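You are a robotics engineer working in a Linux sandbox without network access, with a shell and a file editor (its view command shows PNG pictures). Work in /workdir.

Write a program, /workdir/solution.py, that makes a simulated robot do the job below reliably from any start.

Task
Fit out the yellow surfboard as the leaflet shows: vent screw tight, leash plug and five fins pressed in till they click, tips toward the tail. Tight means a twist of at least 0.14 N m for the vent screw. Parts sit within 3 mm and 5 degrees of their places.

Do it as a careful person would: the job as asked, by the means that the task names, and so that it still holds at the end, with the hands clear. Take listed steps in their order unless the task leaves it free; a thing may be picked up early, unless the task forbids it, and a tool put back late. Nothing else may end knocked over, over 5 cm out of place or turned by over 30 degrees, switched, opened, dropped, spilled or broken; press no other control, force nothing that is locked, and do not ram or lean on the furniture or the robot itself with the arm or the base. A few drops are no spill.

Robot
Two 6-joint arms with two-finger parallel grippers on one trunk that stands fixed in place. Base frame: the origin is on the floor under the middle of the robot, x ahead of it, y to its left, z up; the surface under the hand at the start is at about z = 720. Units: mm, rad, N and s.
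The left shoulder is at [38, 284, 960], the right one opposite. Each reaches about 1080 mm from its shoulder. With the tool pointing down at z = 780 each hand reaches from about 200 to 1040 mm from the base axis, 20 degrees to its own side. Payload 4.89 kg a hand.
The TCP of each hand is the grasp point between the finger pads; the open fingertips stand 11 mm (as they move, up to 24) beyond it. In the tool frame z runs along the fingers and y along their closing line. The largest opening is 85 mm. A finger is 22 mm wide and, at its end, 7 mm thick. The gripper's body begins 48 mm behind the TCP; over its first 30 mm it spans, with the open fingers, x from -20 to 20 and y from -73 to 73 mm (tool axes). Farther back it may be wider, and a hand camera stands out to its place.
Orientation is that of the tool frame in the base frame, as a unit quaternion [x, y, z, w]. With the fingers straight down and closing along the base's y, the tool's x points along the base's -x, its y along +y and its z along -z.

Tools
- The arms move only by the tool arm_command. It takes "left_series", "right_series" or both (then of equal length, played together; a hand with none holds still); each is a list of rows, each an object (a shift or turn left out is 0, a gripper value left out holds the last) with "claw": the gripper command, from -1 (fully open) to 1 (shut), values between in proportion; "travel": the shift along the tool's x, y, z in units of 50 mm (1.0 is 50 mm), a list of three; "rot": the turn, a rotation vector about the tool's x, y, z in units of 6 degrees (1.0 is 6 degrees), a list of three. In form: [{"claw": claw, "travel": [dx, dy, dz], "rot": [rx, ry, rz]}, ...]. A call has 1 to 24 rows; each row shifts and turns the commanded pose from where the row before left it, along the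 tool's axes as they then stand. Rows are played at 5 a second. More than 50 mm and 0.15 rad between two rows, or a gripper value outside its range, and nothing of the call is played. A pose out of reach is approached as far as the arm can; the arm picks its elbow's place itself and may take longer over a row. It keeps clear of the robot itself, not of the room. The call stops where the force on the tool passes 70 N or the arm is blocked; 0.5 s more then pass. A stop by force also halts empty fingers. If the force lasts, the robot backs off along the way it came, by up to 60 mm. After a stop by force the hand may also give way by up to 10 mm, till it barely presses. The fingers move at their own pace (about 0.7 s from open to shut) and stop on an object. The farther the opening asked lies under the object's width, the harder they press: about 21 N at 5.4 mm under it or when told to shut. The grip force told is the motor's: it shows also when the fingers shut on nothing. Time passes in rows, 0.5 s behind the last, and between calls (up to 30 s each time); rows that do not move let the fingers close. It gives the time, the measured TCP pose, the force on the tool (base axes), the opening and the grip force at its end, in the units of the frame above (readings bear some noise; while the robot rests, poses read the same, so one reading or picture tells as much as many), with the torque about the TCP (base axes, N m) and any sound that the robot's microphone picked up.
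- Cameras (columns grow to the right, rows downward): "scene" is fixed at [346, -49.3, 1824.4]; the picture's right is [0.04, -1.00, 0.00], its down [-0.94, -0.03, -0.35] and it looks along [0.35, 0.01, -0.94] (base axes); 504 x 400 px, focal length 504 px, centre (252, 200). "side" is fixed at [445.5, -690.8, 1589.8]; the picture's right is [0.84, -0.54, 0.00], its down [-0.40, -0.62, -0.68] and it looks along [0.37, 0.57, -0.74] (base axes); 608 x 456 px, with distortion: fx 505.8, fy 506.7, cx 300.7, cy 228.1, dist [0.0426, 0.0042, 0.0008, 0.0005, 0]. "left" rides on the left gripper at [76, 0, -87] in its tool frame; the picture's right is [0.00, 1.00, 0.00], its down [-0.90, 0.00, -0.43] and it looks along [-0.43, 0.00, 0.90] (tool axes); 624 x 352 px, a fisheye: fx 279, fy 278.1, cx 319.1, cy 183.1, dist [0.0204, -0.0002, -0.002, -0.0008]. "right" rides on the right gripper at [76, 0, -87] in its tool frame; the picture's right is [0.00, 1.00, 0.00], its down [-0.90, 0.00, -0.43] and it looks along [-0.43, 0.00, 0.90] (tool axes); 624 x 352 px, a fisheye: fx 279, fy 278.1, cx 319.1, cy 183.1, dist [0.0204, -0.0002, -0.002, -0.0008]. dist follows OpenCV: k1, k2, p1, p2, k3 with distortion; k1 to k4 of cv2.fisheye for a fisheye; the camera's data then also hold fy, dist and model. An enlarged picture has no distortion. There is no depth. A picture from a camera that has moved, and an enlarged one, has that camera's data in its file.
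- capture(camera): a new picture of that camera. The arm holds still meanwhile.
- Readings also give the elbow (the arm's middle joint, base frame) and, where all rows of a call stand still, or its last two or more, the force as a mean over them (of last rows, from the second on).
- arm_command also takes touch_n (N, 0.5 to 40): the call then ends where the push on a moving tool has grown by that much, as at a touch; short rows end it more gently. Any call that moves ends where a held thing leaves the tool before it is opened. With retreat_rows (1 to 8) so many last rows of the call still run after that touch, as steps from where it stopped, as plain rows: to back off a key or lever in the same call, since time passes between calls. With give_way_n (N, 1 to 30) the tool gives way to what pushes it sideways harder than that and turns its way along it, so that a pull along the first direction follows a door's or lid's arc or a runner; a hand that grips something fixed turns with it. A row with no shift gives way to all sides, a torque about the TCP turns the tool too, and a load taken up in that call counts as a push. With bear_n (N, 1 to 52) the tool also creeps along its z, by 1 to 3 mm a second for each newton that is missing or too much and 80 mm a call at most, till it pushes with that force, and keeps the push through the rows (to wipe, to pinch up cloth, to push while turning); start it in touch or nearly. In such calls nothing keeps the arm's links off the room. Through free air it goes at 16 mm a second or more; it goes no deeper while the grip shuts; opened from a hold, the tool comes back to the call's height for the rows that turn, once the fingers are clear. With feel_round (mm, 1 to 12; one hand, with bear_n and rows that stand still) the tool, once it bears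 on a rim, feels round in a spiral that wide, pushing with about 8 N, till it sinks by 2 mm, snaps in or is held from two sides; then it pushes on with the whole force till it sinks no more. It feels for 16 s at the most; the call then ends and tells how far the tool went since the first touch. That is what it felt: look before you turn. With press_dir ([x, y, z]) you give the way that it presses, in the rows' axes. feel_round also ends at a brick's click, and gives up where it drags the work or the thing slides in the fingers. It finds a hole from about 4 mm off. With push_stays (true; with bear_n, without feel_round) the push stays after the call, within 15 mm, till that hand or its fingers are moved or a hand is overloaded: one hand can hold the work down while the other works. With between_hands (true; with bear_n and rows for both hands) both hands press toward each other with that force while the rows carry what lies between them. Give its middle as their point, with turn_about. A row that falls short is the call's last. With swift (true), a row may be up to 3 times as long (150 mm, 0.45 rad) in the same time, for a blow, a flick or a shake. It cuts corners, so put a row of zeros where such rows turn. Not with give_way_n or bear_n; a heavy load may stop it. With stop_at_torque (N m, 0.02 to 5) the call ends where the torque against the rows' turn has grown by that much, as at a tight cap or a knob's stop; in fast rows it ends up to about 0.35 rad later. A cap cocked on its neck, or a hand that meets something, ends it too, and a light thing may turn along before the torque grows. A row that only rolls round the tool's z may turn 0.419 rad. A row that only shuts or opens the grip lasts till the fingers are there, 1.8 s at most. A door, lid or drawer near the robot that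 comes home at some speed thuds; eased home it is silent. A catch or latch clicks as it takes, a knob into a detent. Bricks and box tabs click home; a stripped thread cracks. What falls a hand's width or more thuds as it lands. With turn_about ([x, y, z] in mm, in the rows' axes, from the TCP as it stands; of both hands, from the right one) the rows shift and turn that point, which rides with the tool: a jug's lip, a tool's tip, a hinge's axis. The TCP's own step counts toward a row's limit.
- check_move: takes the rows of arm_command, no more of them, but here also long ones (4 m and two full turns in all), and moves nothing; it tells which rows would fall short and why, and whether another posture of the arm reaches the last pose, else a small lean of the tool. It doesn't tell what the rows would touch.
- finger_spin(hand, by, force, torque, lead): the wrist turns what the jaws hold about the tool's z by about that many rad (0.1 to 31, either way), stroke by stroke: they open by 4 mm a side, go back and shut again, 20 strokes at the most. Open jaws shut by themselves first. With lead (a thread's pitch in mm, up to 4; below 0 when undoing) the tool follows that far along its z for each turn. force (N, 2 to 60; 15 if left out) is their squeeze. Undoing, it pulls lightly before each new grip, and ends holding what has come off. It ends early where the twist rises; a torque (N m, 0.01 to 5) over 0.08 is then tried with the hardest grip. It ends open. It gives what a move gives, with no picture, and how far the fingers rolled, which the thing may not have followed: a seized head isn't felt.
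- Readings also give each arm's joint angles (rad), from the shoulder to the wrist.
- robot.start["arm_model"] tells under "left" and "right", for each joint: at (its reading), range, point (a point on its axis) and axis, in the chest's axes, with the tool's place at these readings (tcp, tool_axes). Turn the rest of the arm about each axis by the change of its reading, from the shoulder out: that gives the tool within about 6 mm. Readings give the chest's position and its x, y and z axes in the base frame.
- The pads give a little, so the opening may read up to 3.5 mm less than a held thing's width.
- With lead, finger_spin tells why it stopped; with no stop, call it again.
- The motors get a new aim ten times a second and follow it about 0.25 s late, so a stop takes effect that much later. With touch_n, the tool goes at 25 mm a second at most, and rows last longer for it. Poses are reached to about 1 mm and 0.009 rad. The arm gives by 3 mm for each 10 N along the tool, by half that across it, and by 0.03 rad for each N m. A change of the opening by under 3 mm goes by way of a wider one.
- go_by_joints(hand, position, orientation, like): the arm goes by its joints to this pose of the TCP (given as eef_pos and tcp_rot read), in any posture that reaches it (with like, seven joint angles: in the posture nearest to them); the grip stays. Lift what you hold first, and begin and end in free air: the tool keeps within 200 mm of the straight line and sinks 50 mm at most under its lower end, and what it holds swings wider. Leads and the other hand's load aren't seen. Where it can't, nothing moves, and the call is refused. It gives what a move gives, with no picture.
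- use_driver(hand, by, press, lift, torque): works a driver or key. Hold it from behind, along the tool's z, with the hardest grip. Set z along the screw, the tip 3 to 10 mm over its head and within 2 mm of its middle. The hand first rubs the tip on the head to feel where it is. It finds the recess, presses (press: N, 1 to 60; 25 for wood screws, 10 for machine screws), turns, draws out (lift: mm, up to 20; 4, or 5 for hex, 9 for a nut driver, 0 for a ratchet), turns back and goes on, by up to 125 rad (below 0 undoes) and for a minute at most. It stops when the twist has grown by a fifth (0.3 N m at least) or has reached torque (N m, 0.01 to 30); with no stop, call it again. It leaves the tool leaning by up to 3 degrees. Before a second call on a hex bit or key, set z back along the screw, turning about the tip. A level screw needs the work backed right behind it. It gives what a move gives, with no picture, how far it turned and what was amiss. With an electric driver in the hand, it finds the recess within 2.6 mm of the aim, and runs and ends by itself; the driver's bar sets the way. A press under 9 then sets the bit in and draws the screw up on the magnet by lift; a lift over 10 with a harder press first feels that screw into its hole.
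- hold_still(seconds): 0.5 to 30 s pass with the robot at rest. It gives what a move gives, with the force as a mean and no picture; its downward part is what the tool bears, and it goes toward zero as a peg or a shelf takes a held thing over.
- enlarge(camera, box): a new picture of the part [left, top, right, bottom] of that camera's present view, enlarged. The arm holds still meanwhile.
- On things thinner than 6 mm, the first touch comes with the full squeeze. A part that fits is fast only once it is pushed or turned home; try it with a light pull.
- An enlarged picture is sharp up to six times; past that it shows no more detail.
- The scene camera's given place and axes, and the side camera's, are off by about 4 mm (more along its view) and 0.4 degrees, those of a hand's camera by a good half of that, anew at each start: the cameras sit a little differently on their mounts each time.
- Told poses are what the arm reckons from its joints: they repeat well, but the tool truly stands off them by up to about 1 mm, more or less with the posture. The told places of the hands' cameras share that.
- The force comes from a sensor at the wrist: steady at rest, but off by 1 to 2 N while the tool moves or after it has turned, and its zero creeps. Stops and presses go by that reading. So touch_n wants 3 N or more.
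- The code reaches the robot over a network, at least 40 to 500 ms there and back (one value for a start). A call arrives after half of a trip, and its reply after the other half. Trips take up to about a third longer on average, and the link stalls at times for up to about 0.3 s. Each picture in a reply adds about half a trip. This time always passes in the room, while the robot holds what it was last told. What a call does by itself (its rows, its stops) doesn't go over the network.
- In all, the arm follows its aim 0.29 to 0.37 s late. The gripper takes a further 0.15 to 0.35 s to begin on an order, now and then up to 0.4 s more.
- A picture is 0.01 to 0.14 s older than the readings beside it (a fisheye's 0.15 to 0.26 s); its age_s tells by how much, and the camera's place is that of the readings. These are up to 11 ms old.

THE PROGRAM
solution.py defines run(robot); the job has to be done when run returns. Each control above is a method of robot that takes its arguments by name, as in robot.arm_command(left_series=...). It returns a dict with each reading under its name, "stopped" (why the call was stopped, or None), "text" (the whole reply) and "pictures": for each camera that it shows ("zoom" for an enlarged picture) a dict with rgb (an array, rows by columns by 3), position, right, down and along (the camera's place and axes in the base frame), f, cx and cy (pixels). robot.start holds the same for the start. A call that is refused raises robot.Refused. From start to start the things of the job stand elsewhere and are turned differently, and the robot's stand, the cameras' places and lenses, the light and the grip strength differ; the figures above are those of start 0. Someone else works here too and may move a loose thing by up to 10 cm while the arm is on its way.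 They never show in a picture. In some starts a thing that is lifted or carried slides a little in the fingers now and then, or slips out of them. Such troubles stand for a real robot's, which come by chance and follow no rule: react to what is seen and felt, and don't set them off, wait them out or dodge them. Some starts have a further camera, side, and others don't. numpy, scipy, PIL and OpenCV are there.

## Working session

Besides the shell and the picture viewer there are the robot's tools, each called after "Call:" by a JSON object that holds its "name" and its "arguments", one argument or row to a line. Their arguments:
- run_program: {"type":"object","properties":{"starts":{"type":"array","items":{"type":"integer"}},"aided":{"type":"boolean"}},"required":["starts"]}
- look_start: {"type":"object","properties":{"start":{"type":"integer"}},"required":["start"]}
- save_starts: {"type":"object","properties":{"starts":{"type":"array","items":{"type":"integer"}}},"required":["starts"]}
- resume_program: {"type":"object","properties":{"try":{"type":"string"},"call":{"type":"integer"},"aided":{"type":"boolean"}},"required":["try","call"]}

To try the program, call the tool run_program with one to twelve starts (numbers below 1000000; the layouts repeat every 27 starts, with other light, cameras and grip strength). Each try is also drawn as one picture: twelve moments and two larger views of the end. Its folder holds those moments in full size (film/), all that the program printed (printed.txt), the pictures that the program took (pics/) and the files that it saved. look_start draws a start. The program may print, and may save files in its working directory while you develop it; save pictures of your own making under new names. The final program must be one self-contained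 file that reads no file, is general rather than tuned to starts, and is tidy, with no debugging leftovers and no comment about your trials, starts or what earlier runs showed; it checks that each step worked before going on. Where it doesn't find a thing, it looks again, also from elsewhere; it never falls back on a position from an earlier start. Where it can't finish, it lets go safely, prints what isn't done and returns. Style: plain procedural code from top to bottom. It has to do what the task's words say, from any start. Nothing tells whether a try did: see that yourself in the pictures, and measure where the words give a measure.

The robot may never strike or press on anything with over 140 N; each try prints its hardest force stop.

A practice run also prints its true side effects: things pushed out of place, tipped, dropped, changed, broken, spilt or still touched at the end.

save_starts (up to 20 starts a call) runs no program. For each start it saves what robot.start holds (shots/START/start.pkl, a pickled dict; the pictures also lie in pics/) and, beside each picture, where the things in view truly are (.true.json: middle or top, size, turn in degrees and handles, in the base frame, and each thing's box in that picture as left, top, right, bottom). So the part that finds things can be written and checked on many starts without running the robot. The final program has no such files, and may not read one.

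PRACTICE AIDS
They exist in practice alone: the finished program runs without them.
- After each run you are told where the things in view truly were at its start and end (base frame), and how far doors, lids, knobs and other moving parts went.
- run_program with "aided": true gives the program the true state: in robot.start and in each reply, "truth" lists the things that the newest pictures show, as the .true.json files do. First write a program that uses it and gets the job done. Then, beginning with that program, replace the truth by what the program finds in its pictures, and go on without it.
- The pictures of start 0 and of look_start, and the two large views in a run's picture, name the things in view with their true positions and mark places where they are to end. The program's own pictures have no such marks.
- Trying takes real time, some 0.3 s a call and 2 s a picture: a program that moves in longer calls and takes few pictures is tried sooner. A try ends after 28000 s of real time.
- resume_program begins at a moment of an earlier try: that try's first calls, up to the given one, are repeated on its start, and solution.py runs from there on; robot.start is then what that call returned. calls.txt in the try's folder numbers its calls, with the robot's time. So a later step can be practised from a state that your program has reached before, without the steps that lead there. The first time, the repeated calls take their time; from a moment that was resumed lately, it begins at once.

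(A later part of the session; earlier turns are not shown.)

View /workdir/dev/m1.png

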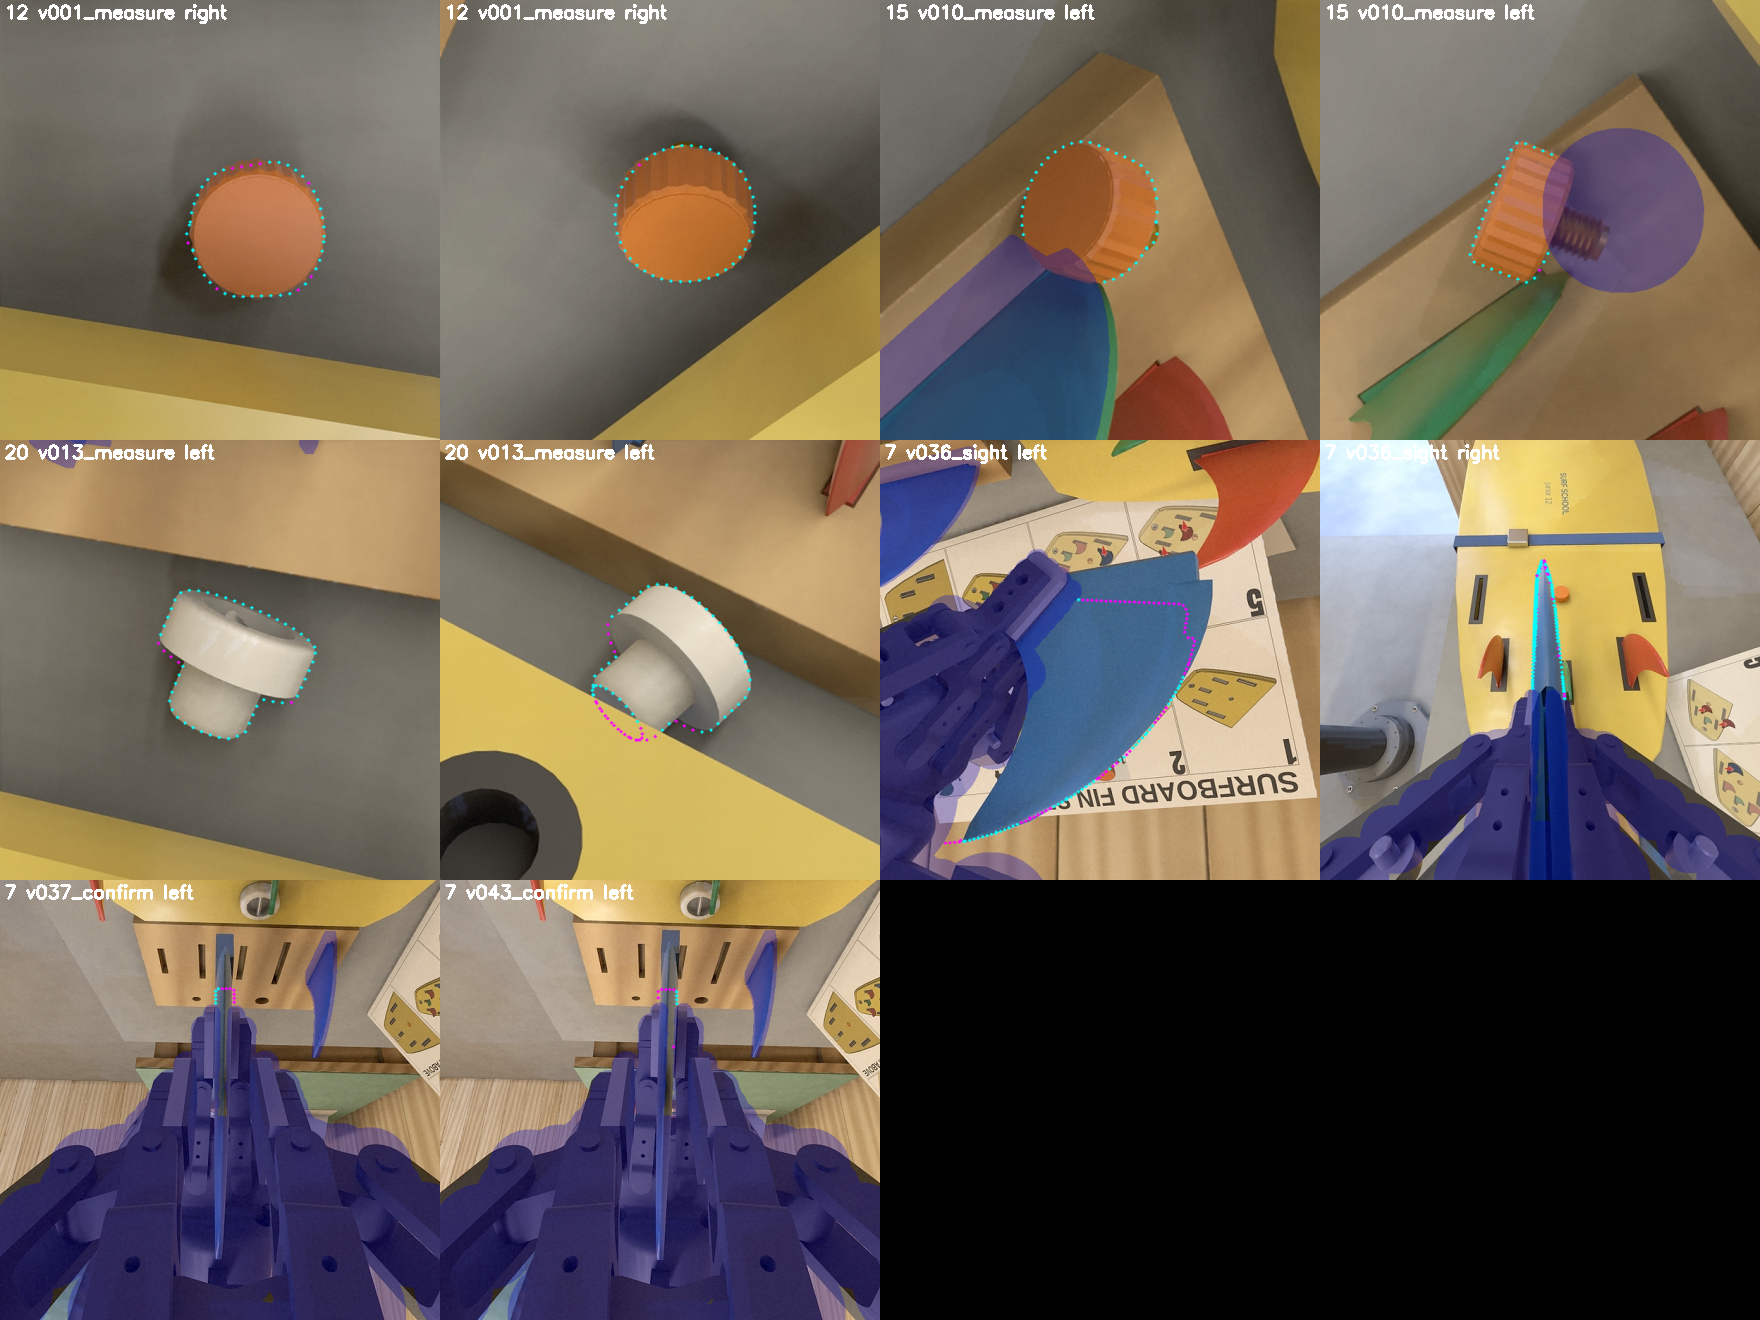

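```bash
cd /workdir/dev && ls -la && wc -l p*.py && cat p0_*.py p1_*.py
```

```text
total 6060
drwxr-xr-x 2 agent agent    4096 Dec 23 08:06 .
drwxr-xr-x 8 agent agent    4096 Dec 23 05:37 ..
-rw-r--r-- 1 agent agent    5287 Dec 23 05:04 base.py
-rw-r--r-- 1 agent agent   19823 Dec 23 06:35 big.pkl
-rw-r--r-- 1 agent agent    1996 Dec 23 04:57 boards.pkl
-rw-r--r-- 1 agent agent    1922 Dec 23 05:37 dbg.py
-rw-r--r-- 1 agent agent    1142 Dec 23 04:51 e1.py
-rw-r--r-- 1 agent agent    1470 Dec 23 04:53 e2.py
-rw-r--r-- 1 agent agent    1775 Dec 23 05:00 e3.py
-rw-r--r-- 1 agent agent    1970 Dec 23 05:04 e4.py
-rw-r--r-- 1 agent agent    3026 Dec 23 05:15 e5.py
-rw-r--r-- 1 agent agent     987 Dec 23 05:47 e6.py
-rw-r--r-- 1 agent agent    1317 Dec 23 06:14 e7.py
-rw-r--r-- 1 agent agent   42042 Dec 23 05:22 fin0.pkl
-rw-r--r-- 1 agent agent   52986 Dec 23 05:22 fin1.pkl
-rw-r--r-- 1 agent agent    1825 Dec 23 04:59 kin.py
-rw-r--r-- 1 agent agent    4172 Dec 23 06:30 leaf.pkl
-rw-r--r-- 1 agent agent    3653 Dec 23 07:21 lib.py
-rw-r--r-- 1 agent agent    6097 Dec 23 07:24 log.py
-rw-r--r-- 1 agent agent 2369975 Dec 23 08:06 m1.png
-rw-r--r-- 1 agent agent  698961 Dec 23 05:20 m2.png
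-rw-r--r-- 1 agent agent 2750729 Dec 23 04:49 m3.png
-rwxr-xr-x 1 agent agent     157 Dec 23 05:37 mk
-rw-r--r-- 1 agent agent    3840 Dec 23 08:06 mock.py
-rw-r--r-- 1 agent agent     742 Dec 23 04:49 mont.py
-rw-r--r-- 1 agent agent    6128 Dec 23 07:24 p0_head.py
-rw-r--r-- 1 agent agent    5780 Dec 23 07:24 p1_io.py
-rw-r--r-- 1 agent agent    6966 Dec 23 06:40 p2_shapes.py
-rw-r--r-- 1 agent agent   11498 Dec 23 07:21 p3_fit.py
-rw-r--r-- 1 agent agent    8722 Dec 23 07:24 p4_move.py
-rw-r--r-- 1 agent agent    7455 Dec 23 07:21 p5_find.py
-rw-r--r-- 1 agent agent   11185 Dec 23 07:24 p6_locate.py
-rw-r--r-- 1 agent agent   10131 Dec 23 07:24 p7_plan.py
-rw-r--r-- 1 agent agent   11869 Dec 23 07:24 p8_handle.py
-rw-r--r-- 1 agent agent    1525 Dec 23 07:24 p9_run.py
-rw-r--r-- 1 agent agent     848 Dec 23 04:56 t1.py
-rw-r--r-- 1 agent agent    1815 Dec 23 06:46 t10.py
-rw-r--r-- 1 agent agent     659 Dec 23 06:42 t11.py
-rw-r--r-- 1 agent agent    1783 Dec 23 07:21 t12.py
-rw-r--r-- 1 agent agent    1013 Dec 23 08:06 t13.py
-rw-r--r-- 1 agent agent    1290 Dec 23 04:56 t2.py
-rw-r--r-- 1 agent agent     912 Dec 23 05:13 t3.py
-rw-r--r-- 1 agent agent     516 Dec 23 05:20 t4.py
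-rw-r--r-- 1 agent agent    2638 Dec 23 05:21 t5.py
-rw-r--r-- 1 agent agent    1540 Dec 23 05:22 t6.py
-rw-r--r-- 1 agent agent    1973 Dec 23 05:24 t7.py
-rw-r--r-- 1 agent agent     824 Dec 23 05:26 t8.py
-rw-r--r-- 1 agent agent     945 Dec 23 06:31 t9.py
-rw-r--r-- 1 agent agent     768 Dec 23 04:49 tr.py
-rw-r--r-- 1 agent agent    1221 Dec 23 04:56 vis.py
-rw-r--r-- 1 agent agent    5109 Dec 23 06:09 x6.py
  157 p0_head.py
  134 p1_io.py
  136 p2_shapes.py
  239 p3_fit.py
  206 p4_move.py
  153 p5_find.py
  222 p6_locate.py
  191 p7_plan.py
  267 p8_handle.py
   49 p9_run.py
 1754 total
"""Fits out the surfboard in the leaflet's order: vent screw, leash plug, small, medium and large fins.

Units are mm, rad, N. A pose is a 4 x 4 matrix in the robot's base frame.
"""
from collections import Counter
from functools import lru_cache
from itertools import product

import cv2
import numpy as np
from scipy import ndimage
from scipy.spatial import ConvexHull
from scipy.spatial.distance import cdist
from scipy.spatial.transform import Rotation

HANDS = ("left", "right")
OTHER = {"left": "right", "right": "left"}
SIDE = {"left": 1, "right": -1}
X, Y, Z = np.eye(3)

# What the program knows at the moment: readings, commanded poses, where things are.
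reading = {}
commanded = {}
world = {}


class Trouble(Exception):
    """A step did not work; the caller looks again and tries anew."""


# ---------------------------------------------------------------- geometry

def unit(v):
    v = np.asarray(v, float)
    return v / np.maximum(np.linalg.norm(v, axis=-1, keepdims=True), 1e-12)


def make_pose(position=(0, 0, 0), rotation=np.eye(3)):
    pose = np.eye(4)
    pose[:3, :3], pose[:3, 3] = rotation, position
    return pose


def turn(axis, degrees):
    return make_pose(rotation=Rotation.from_rotvec(unit(axis) * np.radians(degrees)).as_matrix())


def shifted(pose, by):
    return make_pose(pose[:3, 3] + by, pose[:3, :3])


def nudged(pose, step):
    """The pose shifted by step[:3] and turned by the rotation vector step[3:], both in its own axes."""
    return pose @ make_pose(step[:3], Rotation.from_rotvec(step[3:]).as_matrix())


def inverse(pose):
    return make_pose(-pose[:3, :3].T @ pose[:3, 3], pose[:3, :3].T)


def apply(pose, points):
    return np.asarray(points, float) @ pose[:3, :3].T + pose[:3, 3]


def frame(position, z_axis, y_hint):
    """The pose with this z axis whose y axis comes nearest to the hint."""
    z_axis = unit(z_axis)
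    x_axis = unit(np.cross(y_hint, z_axis))
    return make_pose(position, np.stack([x_axis, np.cross(z_axis, x_axis), z_axis], 1))


def heading(degrees):
    return np.array([np.cos(np.radians(degrees)), np.sin(np.radians(degrees)), 0.0])


def bearing(azimuth, elevation):
    return np.cos(np.radians(elevation)) * heading(azimuth) + np.sin(np.radians(elevation)) * Z


def difference(a, b):
    """Shift and rotation vector, in base axes, that take pose a to pose b."""
    return b[:3, 3] - a[:3, 3], Rotation.from_matrix(b[:3, :3] @ a[:3, :3].T).as_rotvec()


def apart(a, b):
    shift, twist = difference(a, b)
    return np.linalg.norm(shift), np.degrees(np.linalg.norm(twist))


def angle_between(a, b):
    return np.degrees(np.arccos(np.clip(unit(a) @ unit(b), -1, 1)))


def line(start, goal, step, turn_step=0.13):
    """Poses on the straight way from start (left out) to goal."""
    shift, twist = difference(start, goal)
    count = int(max(1, np.ceil(np.linalg.norm(shift) / step), np.ceil(np.linalg.norm(twist) / turn_step)))
    return [make_pose(start[:3, 3] + shift * k / count,
                      Rotation.from_rotvec(twist * k / count).as_matrix() @ start[:3, :3])
            for k in range(1, count + 1)]


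# ---------------------------------------------------------------- arm kinematics

UPPER_ARM, FOREARM, WRIST_ASIDE, WRIST_AHEAD, WRIST_TO_TCP = 425.0, 392.0, 134.0, 100.0, 242.0
# Base turn, shoulder, elbow, wrist pitch, wrist yaw, roll; with a margin to the stops and singularities.
JOINT_LOW = np.array([-1.9, -1.2, 0.2, -1.0, 0.3, -2.9])
JOINT_HIGH = np.array([1.9, 1.8, 2.6, 4.6, 2.84, 2.9])


def arm_base(hand):
    return np.array([60.0, 420.0 * SIDE[hand], 960.0])


def joints_for(hand, pose):
    """The joint angles for a pose of the tool with the elbow up, or None if it is out of reach."""
    side = SIDE[hand]
    tool_x, tool_z = pose[:3, 0], pose[:3, 2]
    wx, wy, wz = pose[:3, 3] - WRIST_TO_TCP * tool_z - arm_base(hand)
    radius = np.hypot(wx, wy)
    if radius < 2 * WRIST_ASIDE:
        return None
    azimuth = np.arctan2(wy, wx) + side * np.arcsin(WRIST_ASIDE / radius)
    c, s = np.cos(azimuth), np.sin(azimuth)
    pitch = np.arctan2(-(tool_z[0] * c + tool_z[1] * s), -tool_z[2])
    yaw = np.pi / 2 + side * np.arcsin(np.clip(tool_z[1] * c - tool_z[0] * s, -1, 1))
    ahead = np.array([c * np.cos(pitch), s * np.cos(pitch), -np.sin(pitch)])
    roll = -side * np.arctan2(pose[:3, 1] @ ahead, -tool_x @ ahead)
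    out = wx * c + wy * s - WRIST_AHEAD * np.cos(pitch)
    up = wz + WRIST_AHEAD * np.sin(pitch)
    bend = (out ** 2 + up ** 2 - UPPER_ARM ** 2 - FOREARM ** 2) / (2 * UPPER_ARM * FOREARM)
    if abs(bend) > 1:
        return None
    elbow = np.arccos(bend)
    shoulder = np.arctan2(out, up) - np.arctan2(FOREARM * np.sin(elbow), UPPER_ARM + FOREARM * np.cos(elbow))
    joints = np.array([-side * azimuth, shoulder, elbow, shoulder + elbow - pitch, yaw, roll])
    return joints if np.all((joints > JOINT_LOW) & (joints < JOINT_HIGH)) else None


def arm_frames(hand, joints):
    """The tool's pose and the corner points of the arm, from the shoulder to the flange."""
    side = SIDE[hand]
    base_turn, shoulder, elbow, wrist, yaw, roll = joints
    out = np.array([np.cos(base_turn), -side * np.sin(base_turn), 0.0])
    inward = -side * np.array([-out[1], out[0], 0.0])
    pitch = shoulder + elbow - wrist
    ahead = out * np.cos(pitch) - Z * np.sin(pitch)
    tool_z = (-Z * np.cos(pitch) - out * np.sin(pitch)) * np.sin(yaw) + inward * np.cos(yaw)
    tool_x = -ahead * np.cos(roll) + side * np.cross(tool_z, ahead) * np.sin(roll)
    at_elbow = arm_base(hand) + UPPER_ARM * (out * np.sin(shoulder) + Z * np.cos(shoulder))
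    at_wrist = at_elbow + FOREARM * (out * np.sin(shoulder + elbow) + Z * np.cos(shoulder + elbow))
    centre = at_wrist + WRIST_ASIDE * inward + WRIST_AHEAD * ahead
    corners = np.array([arm_base(hand) + 138 * inward, at_elbow + 138 * inward, at_elbow + 7 * inward,
                        at_wrist + 7 * inward, at_wrist + WRIST_ASIDE * inward, centre, centre + 100 * tool_z])
    rotation = np.stack([tool_x, np.cross(tool_z, tool_x), tool_z], 1)
    return make_pose(centre + WRIST_TO_TCP * tool_z, rotation), corners


# ---------------------------------------------------------------- commands and readings

def note(reply):
    reading.update({key: value for key, value in reply.items() if key != "pictures"})
    heard = " ".join(line for line in reply["text"].splitlines() if line.startswith("heard"))
    reading["clicks"] = reading.get("clicks", 0) + ("snap" in heard or "click" in heard)
    return reply


def tool_pose(hand):
    return make_pose(reading[hand + "_eef_pos"], Rotation.from_quat(reading[hand + "_tcp_rot"]).as_matrix())


def arm_joints(hand):
    return np.delete(np.array(reading[hand + "_joint angles"], float), 2)


def gap(hand):
    return reading[hand + "_finger_gap"]


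def force(hand):
    return np.array(reading[hand + "_contact_force"], float)


def claw(width):
    return float(np.clip(1 - 2 * width / 85, -1, 1))


def follow(robot, paths, widths=None, **options):
    """Plays each hand's list of poses, all hands together. Gives why the robot stopped, or None."""
    count = max(len(path) for path in paths.values())
    for first in range(0, count, 24):
        series = {}
        for hand, path in paths.items():
            rows = []
            for k in range(first, min(first + 24, count)):
                pose = path[min(k, len(path) - 1)]
                step, commanded[hand] = inverse(commanded[hand]) @ pose, pose
                rows.append({"travel": (step[:3, 3] / 50).tolist(),
                             "rot": (Rotation.from_matrix(step[:3, :3]).as_rotvec(degrees=True) / 6).tolist()})
                if widths and hand in widths:
                    rows[-1]["claw"] = claw(widths[hand])
            series[hand + "_series"] = rows
        reply = note(robot.arm_command(**series, **options))
        if reply["stopped"] or "bear_n" in options or "give_way_n" in options:
            commanded.update({hand: tool_pose(hand) for hand in paths})
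        if reply["stopped"]:
            return reply["stopped"]
    return None


def set_fingers(robot, hand, width):
    follow(robot, {hand: [commanded[hand]]}, {hand: width})


def joint_line(hand, start, goal, step):
    """Tool poses on the straight way in joint space, no more than step apart."""
    count = 1
    while True:
        poses = [arm_frames(hand, start + (goal - start) * k / count)[0] for k in range(count + 1)]
        sizes = np.array([apart(a, b) for a, b in zip(poses, poses[1:])]) / [step, 7.5]
        if sizes.max() <= 1:
            return poses[1:]
        count = max(count + 1, int(count * sizes.max()))


# ---------------------------------------------------------------- cameras

CAMERA_IN_TOOL = make_pose([76.0, 0.0, -87.0], np.array([[0, 1, 0], [-0.9035, 0, -0.4286], [-0.4286, 0, 0.9035]]).T)


def as_view(picture, camera):
    """A picture with the pose that its camera is told to have, and the one it is found to have."""
    told = make_pose(picture["position"], np.stack([picture[key] for key in ("right", "down", "along")], 1))
    return dict(picture, camera=camera, told=told, pose=nudged(told, world["mount"].get(camera, np.zeros(6))))


def project(view, points):
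    local = (np.asarray(points, float) - view["pose"][:3, 3]) @ view["pose"][:3, :3]
    x, y, z = local[..., 0], local[..., 1], local[..., 2]
    if view.get("model") == "fisheye":
        off_axis = np.maximum(np.hypot(x, y), 1e-9)
        theta = np.arctan2(off_axis, z)
        scale = theta * np.polyval(np.append(view["dist"][::-1], 1), theta ** 2) / off_axis
    else:
        scale = 1 / np.maximum(z, 1e-3)
        if view.get("model") == "radial":
            r2 = np.minimum((x * x + y * y) * scale ** 2, 4)
            scale = scale * (1 + view["dist"][0] * r2 + view["dist"][1] * r2 ** 2)
    return np.stack([view["cx"] - 0.5 + view["f"] * x * scale,
                     view["cy"] - 0.5 + view.get("fy", view["f"]) * y * scale], -1)


def capture(robot, camera):
    return as_view(note(robot.capture(camera=camera))["pictures"][camera], camera)


def present_view(camera):
    """The camera's geometry as it stands now, without a new picture."""
    view = world["lens"][camera]
    if camera in HANDS:
        return dict(view, pose=nudged(tool_pose(camera) @ CAMERA_IN_TOOL, world["mount"][camera]))
    return view


def close_up(robot, camera, centre, radius):
    """An enlarged picture of a ball of space."""
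    view = present_view(camera)
    height, width = view["rgb"].shape[:2]
    pixels = project(view, centre + radius * np.vstack([view["pose"][:3, :2].T, -view["pose"][:3, :2].T]))
    low = np.clip(np.minimum(pixels.min(0), pixels.mean(0) - 25), 0, [width - 50, height - 50])
    high = np.clip(np.maximum(pixels.max(0), low + 50), 50, [width, height])
    box = [int(value) for value in (*low, *high)]
    return as_view(note(robot.enlarge(camera=camera, box=box))["pictures"]["zoom"], camera)


def looking(eye, target, camera_side):
    """The tool pose that puts the hand's camera at eye, aimed at target, on that side of the hand."""
    along = unit(np.asarray(target, float) - eye)
    return frame(eye, along, -np.asarray(camera_side, float)) @ inverse(CAMERA_IN_TOOL)


def begin(robot):
    note(robot.start)
    commanded.update({hand: tool_pose(hand) for hand in HANDS})
    world.update(board=None, holder=None, leaflet=None, board_by={}, holds=dict.fromkeys(HANDS),
                 mount={hand: np.zeros(6) for hand in HANDS})
    stock = [(kind, None) for kind in ROUNDS] + [(kind, slot) for slot, (kind, _) in enumerate(HOLDER_SLOTS)]
    world["parts"] = [{"kind": kind, "slot": slot, "pose": None, "sure": False, "fast": False, "fitted": False,
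                       "tried": Counter()} for kind, slot in stock]
    world["lens"] = {camera: as_view(picture, camera) for camera, picture in robot.start["pictures"].items()}
```

```bash
cd /workdir/dev && cat p2_*.py p3_*.py
```

```text
# ---------------------------------------------------------------- shapes of the things
# Board frame: origin in the leash socket on the deck, x toward the tail, z up.
# Part frames: origin on the face that seats on the deck, z up; x toward a fin's tip or along the plug's bar.

TABLE_Z, HOLDER_TOP, DECK_Z = 720.0, 742.0, 782.0
TAB_DEPTH = 14.0
FINS = {"small fin": (52.0, 60.0), "medium fin": (72.0, 85.0), "large fin": (90.0, 102.0)}  # tab length, height
ROUNDS = {"vent screw": (13.7, 14.0, 4.7, 11.0), "leash plug": (16.0, 12.0, 9.0, 13.0)}  # head r, h; shank r, length
STEPS = [("vent screw", -238, 0), ("leash plug", 0, 0), ("small fin", -83, 0), ("medium fin", -113, 98),
         ("medium fin", -113, -98), ("large fin", -238, 145), ("large fin", -238, -145)]
HOLDER_SLOTS = [("small fin", -100), ("medium fin", -50), ("medium fin", 0), ("large fin", 50), ("large fin", 100)]
HOLDER_SIZE, HOLDER_SLOT_X = (190.0, 250.0), -25.0
BOARD_RAIL = [(31, 102), (10, 122), (-30, 137), (-110, 158), (-200, 176), (-300, 193), (-540, 212), (-1200, 212)]
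# Height, leading edge and trailing edge of a blade, as shares of its height and of its root's length.
BLADE = np.array([[0, -0.003, 1.005], [0.1, 0.007, 0.931], [0.2, 0.033, 0.874], [0.3, 0.076, 0.837],
                  [0.4, 0.135, 0.828], [0.5, 0.208, 0.837], [0.6, 0.302, 0.87], [0.7, 0.418, 0.923],
                  [0.8, 0.56, 0.99], [0.88, 0.70, 1.05], [0.94, 0.84, 1.088], [1, 1.08, 1.108]])


def ring(radius, z, count=32):
    angles = np.linspace(0, 2 * np.pi, count, endpoint=False)
    return np.stack([radius * np.cos(angles), radius * np.sin(angles), np.full(count, float(z))], 1)


def plate(length, width, z):
    return np.array([[x * length / 2, y * width / 2, z] for x, y in ((1, 1), (-1, 1), (-1, -1), (1, -1))], float)


def sheet(ups, acrosses):
    """Points on the leaning leaflet, so far up from and so far along its lower edge."""
    return np.array([[0.454 * up, across, 0.891 * up] for up in ups for across in acrosses])


def blade_edges(kind, z):
    """x of the leading and of the trailing edge at this height over the root."""
    tab, height = FINS[kind]
    return [(np.interp(z / height, BLADE[:, 0], BLADE[:, k]) - 0.5) * (tab + 11) for k in (1, 2)]


def fin_area(kind, spacing):
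    """Evenly spread points on a fin's middle plane, and its area."""
    tab, height = FINS[kind]
    xs, zs = np.meshgrid(np.arange(-tab, tab, spacing), np.arange(spacing / 2 - TAB_DEPTH, height, spacing))
    front, rear = blade_edges(kind, zs)
    inside = np.where(zs > 0, (xs > front) & (xs < rear), np.abs(xs) < tab / 2)
    return np.stack([xs, 0 * xs, zs], -1)[inside], inside.sum() * spacing ** 2


def depth_of(kind):
    """How far a part reaches into its socket."""
    return TAB_DEPTH if kind in FINS else ROUNDS[kind][3]


def make_shape(kind):
    """A part as a list of convex pieces, each given by its corners."""
    if kind in FINS:
        tab, height = FINS[kind]
        sections = []
        for share in BLADE[:, 0]:
            front, rear = blade_edges(kind, share * height)
            sections.append(np.array([[front + along * (rear - front), side * wide * (3.5 - 1.5 * share), share * height]
                                      for along, wide in ((0, 0.1), (0.08, 0.7), (0.35, 1), (1, 0.1)) for side in (1, -1)]))
        foot = np.vstack([plate(tab, 7, 0), plate(tab, 7, 1.2 - TAB_DEPTH), plate(tab - 2.4, 4.6, -TAB_DEPTH)])
        return [foot] + [np.vstack(pair) for pair in zip(sections, sections[1:])]
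    radius, height, shank, length = ROUNDS[kind]
    if kind == "vent screw":
        return [np.vstack([ring(radius - 0.8, 0), ring(radius, 1), ring(radius, height - 1), ring(radius - 0.8, height)]),
                np.vstack([ring(shank, 0), ring(shank, 2 - length), ring(3.9, -length)])]
    return [np.vstack([ring(radius, 0), ring(radius, height - 2), ring(radius - 0.6, height - 0.6), ring(radius - 2, height)]),
            np.vstack([ring(shank, 0), ring(shank, 2 - length), ring(shank - 1.6, -length)])]


def make_flange(kind):
    if kind in FINS:
        return plate(FINS[kind][0] + 16.7, 23.9, 0)
    return ring(12.2 if kind == "vent screw" else 16.15, 0)


SHAPES = {kind: make_shape(kind) for kind in (*FINS, *ROUNDS)}
FLANGES = [make_flange(kind) + [x, y, 0] for kind, x, y in STEPS]


def seat(step, hand=None):
    """Where the part of a step belongs, as that hand reckons it."""
    _, x, y = STEPS[step]
    return world["board_by"].get(hand, world["board"]) @ make_pose([x, y, 0])


# ---------------------------------------------------------------- shape of the robot, as balls (x, y, z, radius)

def fingertip(width):
    """How far the fingertips stand beyond the TCP at this opening."""
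    return float(np.interp(width, [0, 20, 32, 45, 65, 85], [24, 24, 23.2, 21.8, 17.6, 11]))


def bar(start, end, radius, spacing=1.3):
    count = int(np.ceil(np.linalg.norm(np.subtract(end, start)) / (spacing * radius))) + 1
    return np.column_stack([np.linspace(start, end, count), np.full(count, float(radius))])


@lru_cache(maxsize=None)
def hand_balls(width):
    """The hand in its tool frame; the fourth number of a ball is its radius."""
    half, tip = width / 2, fingertip(width)
    knuckle = np.interp(width, [0, 20, 45, 85], [-68, -72, -79, -92])
    bars = [bar([0, 0, -112], [0, 0, -150], 41), bar([0, -20, -84], [0, 20, -84], 24), bar([0, -12, -63], [0, 12, -63], 17),
            bar([-40, 0, -95], [-40, 0, -110], 21), bar([40, 0, -120], [70, 0, -105], 10), bar([85, 0, -100], [85, 0, -100], 23)]
    for side in (1, -1):
        for x in (-7.5, 0, 7.5):
            bars.append(bar([x, side * (half + 3.5), tip - 3.5], [x, side * (half + 3.5), tip - 36], 3.5, 1.6))
        for x in (-3, 3):
            bars.append(bar([x, side * (half + 8.5), tip - 11], [x, side * (half + 8.5), tip - 38], 5))
        for x in (-7, 7):
            bars.append(bar([x, side * (half + 9), tip - 45], [x, side * (half + 23), tip - 48], 8.5))
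            bars.append(bar([x * 1.6, side * (half + 8), tip - 52], [x * 1.6, side * 15, -72], 8))
        bars.append(bar([0, side * (half + 25), tip - 50], [0, side * 63, knuckle], 10))
    return np.vstack(bars)


def placed(pose, balls):
    return np.column_stack([apply(pose, balls[:, :3]), balls[:, 3]])


def arm_balls(corners):
    """Upper arm, forearm and wrist between the arm's corner points."""
    _, shoulder_end, elbow, wrist_start, wrist_bend, centre, flange = corners
    aside, ahead, along = unit(wrist_bend - wrist_start), unit(centre - wrist_bend), unit(flange - centre)
    return np.vstack([bar(corners[0], shoulder_end, 65), bar(shoulder_end, elbow, 70), bar(elbow, wrist_start, 50, 1),
                      bar(wrist_start - 20 * aside, wrist_bend, 50), bar(wrist_bend - 20 * ahead, centre, 50),
                      bar(centre - 20 * along, flange - 25 * along, 50)])


def hand_now(hand):
    return placed(tool_pose(hand), hand_balls(round(gap(hand))))


# ---------------------------------------------------------------- fitting shapes to pictures

PLAIN = 0.8
TINTS = {"vent screw": [1.5, -1, -0.5], "leash plug": [0, 0, 0], "small fin": [-1.3, 1.3, 0], "medium fin": [1.3, -1.3, 0],
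         "large fin": [-0.7, 0, 0.7]}


def ramp(values, low, high):
    return np.clip((values - low) / (high - low), 0, 1)


def log_colours(view):
    return np.log(cv2.GaussianBlur(view["rgb"].astype(np.float32), (0, 0), 0.8) + 5)


def evidence(view, kind):
    """A picture that is about 1 on things of this colour and 0 beside them; for pale things, their brightness."""
    logs = log_colours(view)
    red, blue = logs[..., 0] - logs[..., 1], logs[..., 2] - logs[..., 1]
    orange, yellow = ramp(-blue / np.maximum(red, 0.1), 0.6, 0.9), ramp(-blue - 2.4 * red, 0, 0.15)
    return np.float32({"board": ramp(-blue, 0.45, 0.75) * yellow,
                       "holder": ramp(red, 0.12, 0.24) * ramp(-blue, 0.2, 0.4) * (1 - yellow),
                       "vent screw": ramp(red, 0.27, 0.62) * orange,
                       "small fin": ramp(-red, 0, 0.3) * ramp(-blue, 0, 0.25),
                       "medium fin": ramp(red, 0.35, 0.75) * (1 - orange),
                       "large fin": ramp(blue - red, 0.15, 0.55) * ramp(blue, 0, 0.2)}.get(kind, 2 * logs.min(axis=2)))


def contrast(view, kind):
    """Three layers in which any edge shows, and a fourth that is higher on this thing than beside it."""
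    logs = log_colours(view)
    if kind == "socket":
        yellow = np.exp(logs) @ [1, 1, -2]
        return np.float32(np.dstack([0 * logs, -yellow / max(np.percentile(yellow, 90), 40)]))
    return np.float32(np.dstack([logs * (1.45 if kind == "leash plug" else PLAIN), logs @ TINTS[kind]]))


def sample(image, pixels):
    pixels = np.float32(pixels)
    flat = pixels.reshape(len(pixels), -1, 2)
    values = cv2.remap(image, flat[..., 0], flat[..., 1], cv2.INTER_LINEAR, borderMode=cv2.BORDER_REPLICATE)
    return values.reshape(pixels.shape[:-1] + image.shape[2:])


def pixel_size(view, point):
    return np.linalg.norm(point - view["pose"][:3, 3]) / view["f"]


def in_picture(view, pixels, border=4):
    height, width = view["rgb"].shape[:2]
    inside = (pixels > border).all(-1) & (pixels < [width - 1 - border, height - 1 - border]).all(-1)
    if view.get("model") == "fisheye":
        inside &= np.linalg.norm(pixels - [view["cx"], view["cy"]], axis=-1) < 1.05 * view["f"]
    return inside


def draw_pieces(view, pieces, pose, mask):
    for piece in pieces:
        corners = np.clip(project(view, apply(pose, piece)), -3000, 3000)
        cv2.fillConvexPoly(mask, cv2.convexHull(np.int32(np.round(corners * 8))), 1, shift=3)
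    return mask


def blank(view):
    return np.zeros(view["rgb"].shape[:2], np.uint8)


def draw_balls(view, balls, mask, margin=1.5):
    ahead = balls[(balls[:, :3] - view["pose"][:3, 3]) @ view["pose"][:3, 2] > balls[:, 3] + 10]
    pixels = project(view, ahead[:, :3])
    rims = project(view, ahead[:, :3] + (ahead[:, 3:] + margin) * view["pose"][:3, 0])
    for pixel, radius in zip(np.clip(pixels, -3000, 3000), np.linalg.norm(rims - pixels, axis=1)):
        cv2.circle(mask, (int(pixel[0]), int(pixel[1])), int(min(radius, 2000)) + 1, 1, -1)
    return mask


def aimed(view, kind, pieces=None, hidden=None, floor=0.0):
    """A view together with the thing that is looked for in it. It cannot show in the hidden mask or under the floor."""
    return dict(view, kind=kind, pieces=SHAPES[kind] if pieces is None else pieces, contrast=contrast(view, kind),
                hidden=blank(view) if hidden is None else hidden, floor=floor)


def outline(view, pose, spacing):
    """Points on a thing's outline, in its own frame, and the outward directions there in the picture."""
    gap_px = max(2.0, spacing / pixel_size(view, pose[:3, 3]))
    points, normals = [], []
    for piece in view["pieces"]:
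        pixels = project(view, apply(pose, piece))
        hull = cv2.convexHull(np.float32(pixels), returnPoints=False)[:, 0]
        hull = np.append(hull, hull[0])
        sides = np.diff(pixels[hull], axis=0)
        run = np.append(0, np.cumsum(np.linalg.norm(sides, axis=1)))
        at = np.arange(0.5, min(max(run[-1] / gap_px, 1), 500)) * gap_px
        points.append(np.stack([np.interp(at, run, piece[hull, k]) for k in range(3)], 1))
        normals.append(unit(sides[np.searchsorted(run[:-1], at) - 1][:, ::-1] * [1, -1]))
    points, normals = np.vstack(points), np.vstack(normals)
    beyond = project(view, apply(pose, points)) + 2.5 * normals
    free = sample(draw_pieces(view, view["pieces"], pose, blank(view)), beyond) == 0
    return points[free], normals[free]


def plug_creases(view, pose, spacing):
    """The rim of the plug's cup, or of its shank's end, whichever faces the camera."""
    eye = apply(inverse(pose), view["pose"][:3, 3])
    radius, z = (11.0, 12.0) if eye[2] > 0 else (7.4, -13.0)
    points = ring(radius, z, int(2 * np.pi * radius / spacing))
    if abs(unit(eye)[2]) < 0.25:
        points = points[:0]
    tangents = project(view, apply(pose, points + 0.02 * np.cross(Z, points))) - project(view, apply(pose, points))
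    return points, unit(tangents[:, ::-1] * [1, -1])


def edges_of(view, pose, spacing=2.0):
    """The points of a thing's edges that this view can show, with their normals."""
    points, normals = outline(view, pose, spacing)
    if view["kind"] == "leash plug":
        points, normals = (np.vstack(pair) for pair in zip((points, normals), plug_creases(view, pose, spacing)))
    if not len(points):
        return points, normals
    pixels = project(view, apply(pose, points))
    shown = in_picture(view, pixels) & (sample(view["hidden"], pixels) == 0) & (apply(pose, points)[:, 2] > view["floor"])
    return points[shown], normals[shown]


def strength(drop):
    """How much like the thing's edge a drop in the contrast layers is."""
    return np.linalg.norm(drop[..., :3], axis=-1) + drop[..., 3]


def match_edges(view, pose, reach):
    """Looks across the outline for the real edge. Gives points, normals, the pixels found, and which count."""
    points, normals = edges_of(view, pose)
    if not len(points):
        return points, normals, normals, np.zeros(0, bool)
    reach_px = max(1.5, reach / pixel_size(view, pose[:3, 3]))
    offsets = np.arange(-np.ceil(reach_px) - 2, np.ceil(reach_px) + 2.1, 0.5)
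    pixels = project(view, apply(pose, points))
    across = pixels[:, None] + offsets[:, None] * normals[:, None]
    along = normals[:, None, ::-1] * [1, -1]
    profile = sum(sample(view["contrast"], across + k * along) for k in (-1.5, 0, 1.5)) / 3
    drop = strength(profile[:, :-6] - profile[:, 6:])
    offsets = offsets[3:-3]
    peak = np.zeros_like(drop)
    peak[:, 1:-1] = drop[:, 1:-1] * ((drop[:, 1:-1] >= drop[:, :-2]) & (drop[:, 1:-1] > drop[:, 2:]))
    best = np.clip((np.minimum(peak, 0.5) * (1 - 0.6 * (offsets / offsets[-1]) ** 2)).argmax(1), 1, len(offsets) - 2)
    index = np.arange(len(points))
    before, top, after = (drop[index, best + k] for k in (-1, 0, 1))
    found = offsets[best] + np.clip(0.25 * (before - after) / np.minimum(before - 2 * top + after, -1e-4), -0.5, 0.5)
    return points, normals, pixels + found[:, None] * normals, peak[index, best] > 0.11


def misfit(view, pose, match):
    """Distances in mm from the outline to the edges that were found."""
    points, normals, found, good = match
    return ((project(view, apply(pose, points[good])) - found[good]) * normals[good]).sum(1) * pixel_size(view, pose[:3, 3])


def support(views, pose):
    """The share of the outline in view that has an edge right under it."""
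    hits, count = 0, 4
    for view in views:
        tolerance = max(0.6, 1.2 * pixel_size(view, pose[:3, 3]))
        match = match_edges(view, pose, 1.5 * tolerance)
        hits += np.sum(np.abs(misfit(view, pose, match)) < tolerance)
        count += len(match[0])
    return hits / count


def robust_steps(errors, step, noise):
    """Gauss-Newton steps that make the errors small, discount outliers and keep the step itself near unit size."""
    for _ in range(3):
        now = errors(step)
        slope = np.array([(errors(step + probe) - now) / 1e-3 for probe in 1e-3 * np.eye(len(step))])
        weight = 0.3 / (noise ** 2 + now ** 2)
        step = step - np.linalg.solve((slope * weight) @ slope.T + np.eye(len(step)), slope @ (weight * now) + step)
    return step


def refine(views, pose, freedom, reach, axes=None):
    """Draws a pose onto the edges. freedom tells how far it may be off along and about the axes (mm, degrees)."""
    def moved(step):
        return nudged(axes, step * scale) @ within

    def errors(step):
        now = moved(step)
        return np.concatenate([misfit(view, now, match) for view, match in zip(views, matches)])

    axes = pose if axes is None else axes
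    within, scale = inverse(axes) @ pose, np.array(freedom, float) * np.repeat([1, np.pi / 180], 3)
    step = np.zeros(6)
    for reach_now in np.geomspace(reach, 0.7, 6):
        matches = [match_edges(view, moved(step), reach_now) for view in views]
        step = robust_steps(errors, step, max(0.3, reach_now / 3))
    return moved(step)


def best_fit(views, guesses, freedom, reach, axes=None, enough=1.0):
    """The share of the outline that the best of the refined guesses explains, and that pose."""
    best = 0.0, None
    for guess in guesses:
        pose = refine(views, guess, freedom, reach, axes)
        best = max(best, (support(views, pose), pose), key=lambda fit: fit[0])
        if best[0] > enough:
            break
    return best


def scan(views, poses, shifts, grain):
    """Scores the outline of each pose under all these shifts. Gives each pose at its best shift, the best first."""
    slopes = []
    for view in views:
        blur = max(1.0, 1.5 * grain / pixel_size(view, poses[0][:3, 3]))
        soft = cv2.GaussianBlur(view["contrast"], (0, 0), blur)
        slopes.append([np.float32(np.gradient(soft, axis=axis) * 2.5 * blur) for axis in (1, 0)])
    results = []
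    for pose in poses:
        total, count = np.zeros(len(shifts)), 0
        for view, (by_column, by_row) in zip(views, slopes):
            points, normals = edges_of(view, pose, 4 * grain)
            if len(points):
                moves = project(view, shifts + pose[:3, 3]) - project(view, pose[:3, 3])
                pixels = project(view, apply(pose, points)) + moves[:, None]
                du, dv = sample(by_column, pixels), sample(by_row, pixels)
                across = du * normals[:, :1] + dv * normals[:, 1:]
                along = dv * normals[:, :1] - du * normals[:, 1:]
                total += np.clip((strength(-across) - np.linalg.norm(along, axis=-1)) / 0.35, 0, 1).sum(1)
                count += len(points)
        results.append((total.max() / max(count, 10), shifted(pose, shifts[total.argmax()])))
    return [pose for _, pose in sorted(results, key=lambda result: -result[0])]


def bar_angle(view, pose):
    """By how many degrees the bar in the plug's cup is turned from the pose's x axis."""
    xs, ys = np.meshgrid(np.arange(-8, 8.1, 0.2), np.arange(-8, 8.1, 0.2))
    cup = sample(np.float32(view["rgb"]).mean(2), project(view, apply(pose, np.stack([xs, ys, 7 + 0 * xs], -1))))
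    by_y, by_x = np.gradient(cv2.GaussianBlur(cup, (0, 0), 1.5))
    slopes = (by_x + 1j * by_y)[np.hypot(xs, ys) < 6]
    return np.degrees(np.angle(-np.sum(slopes ** 2))) / 2
```

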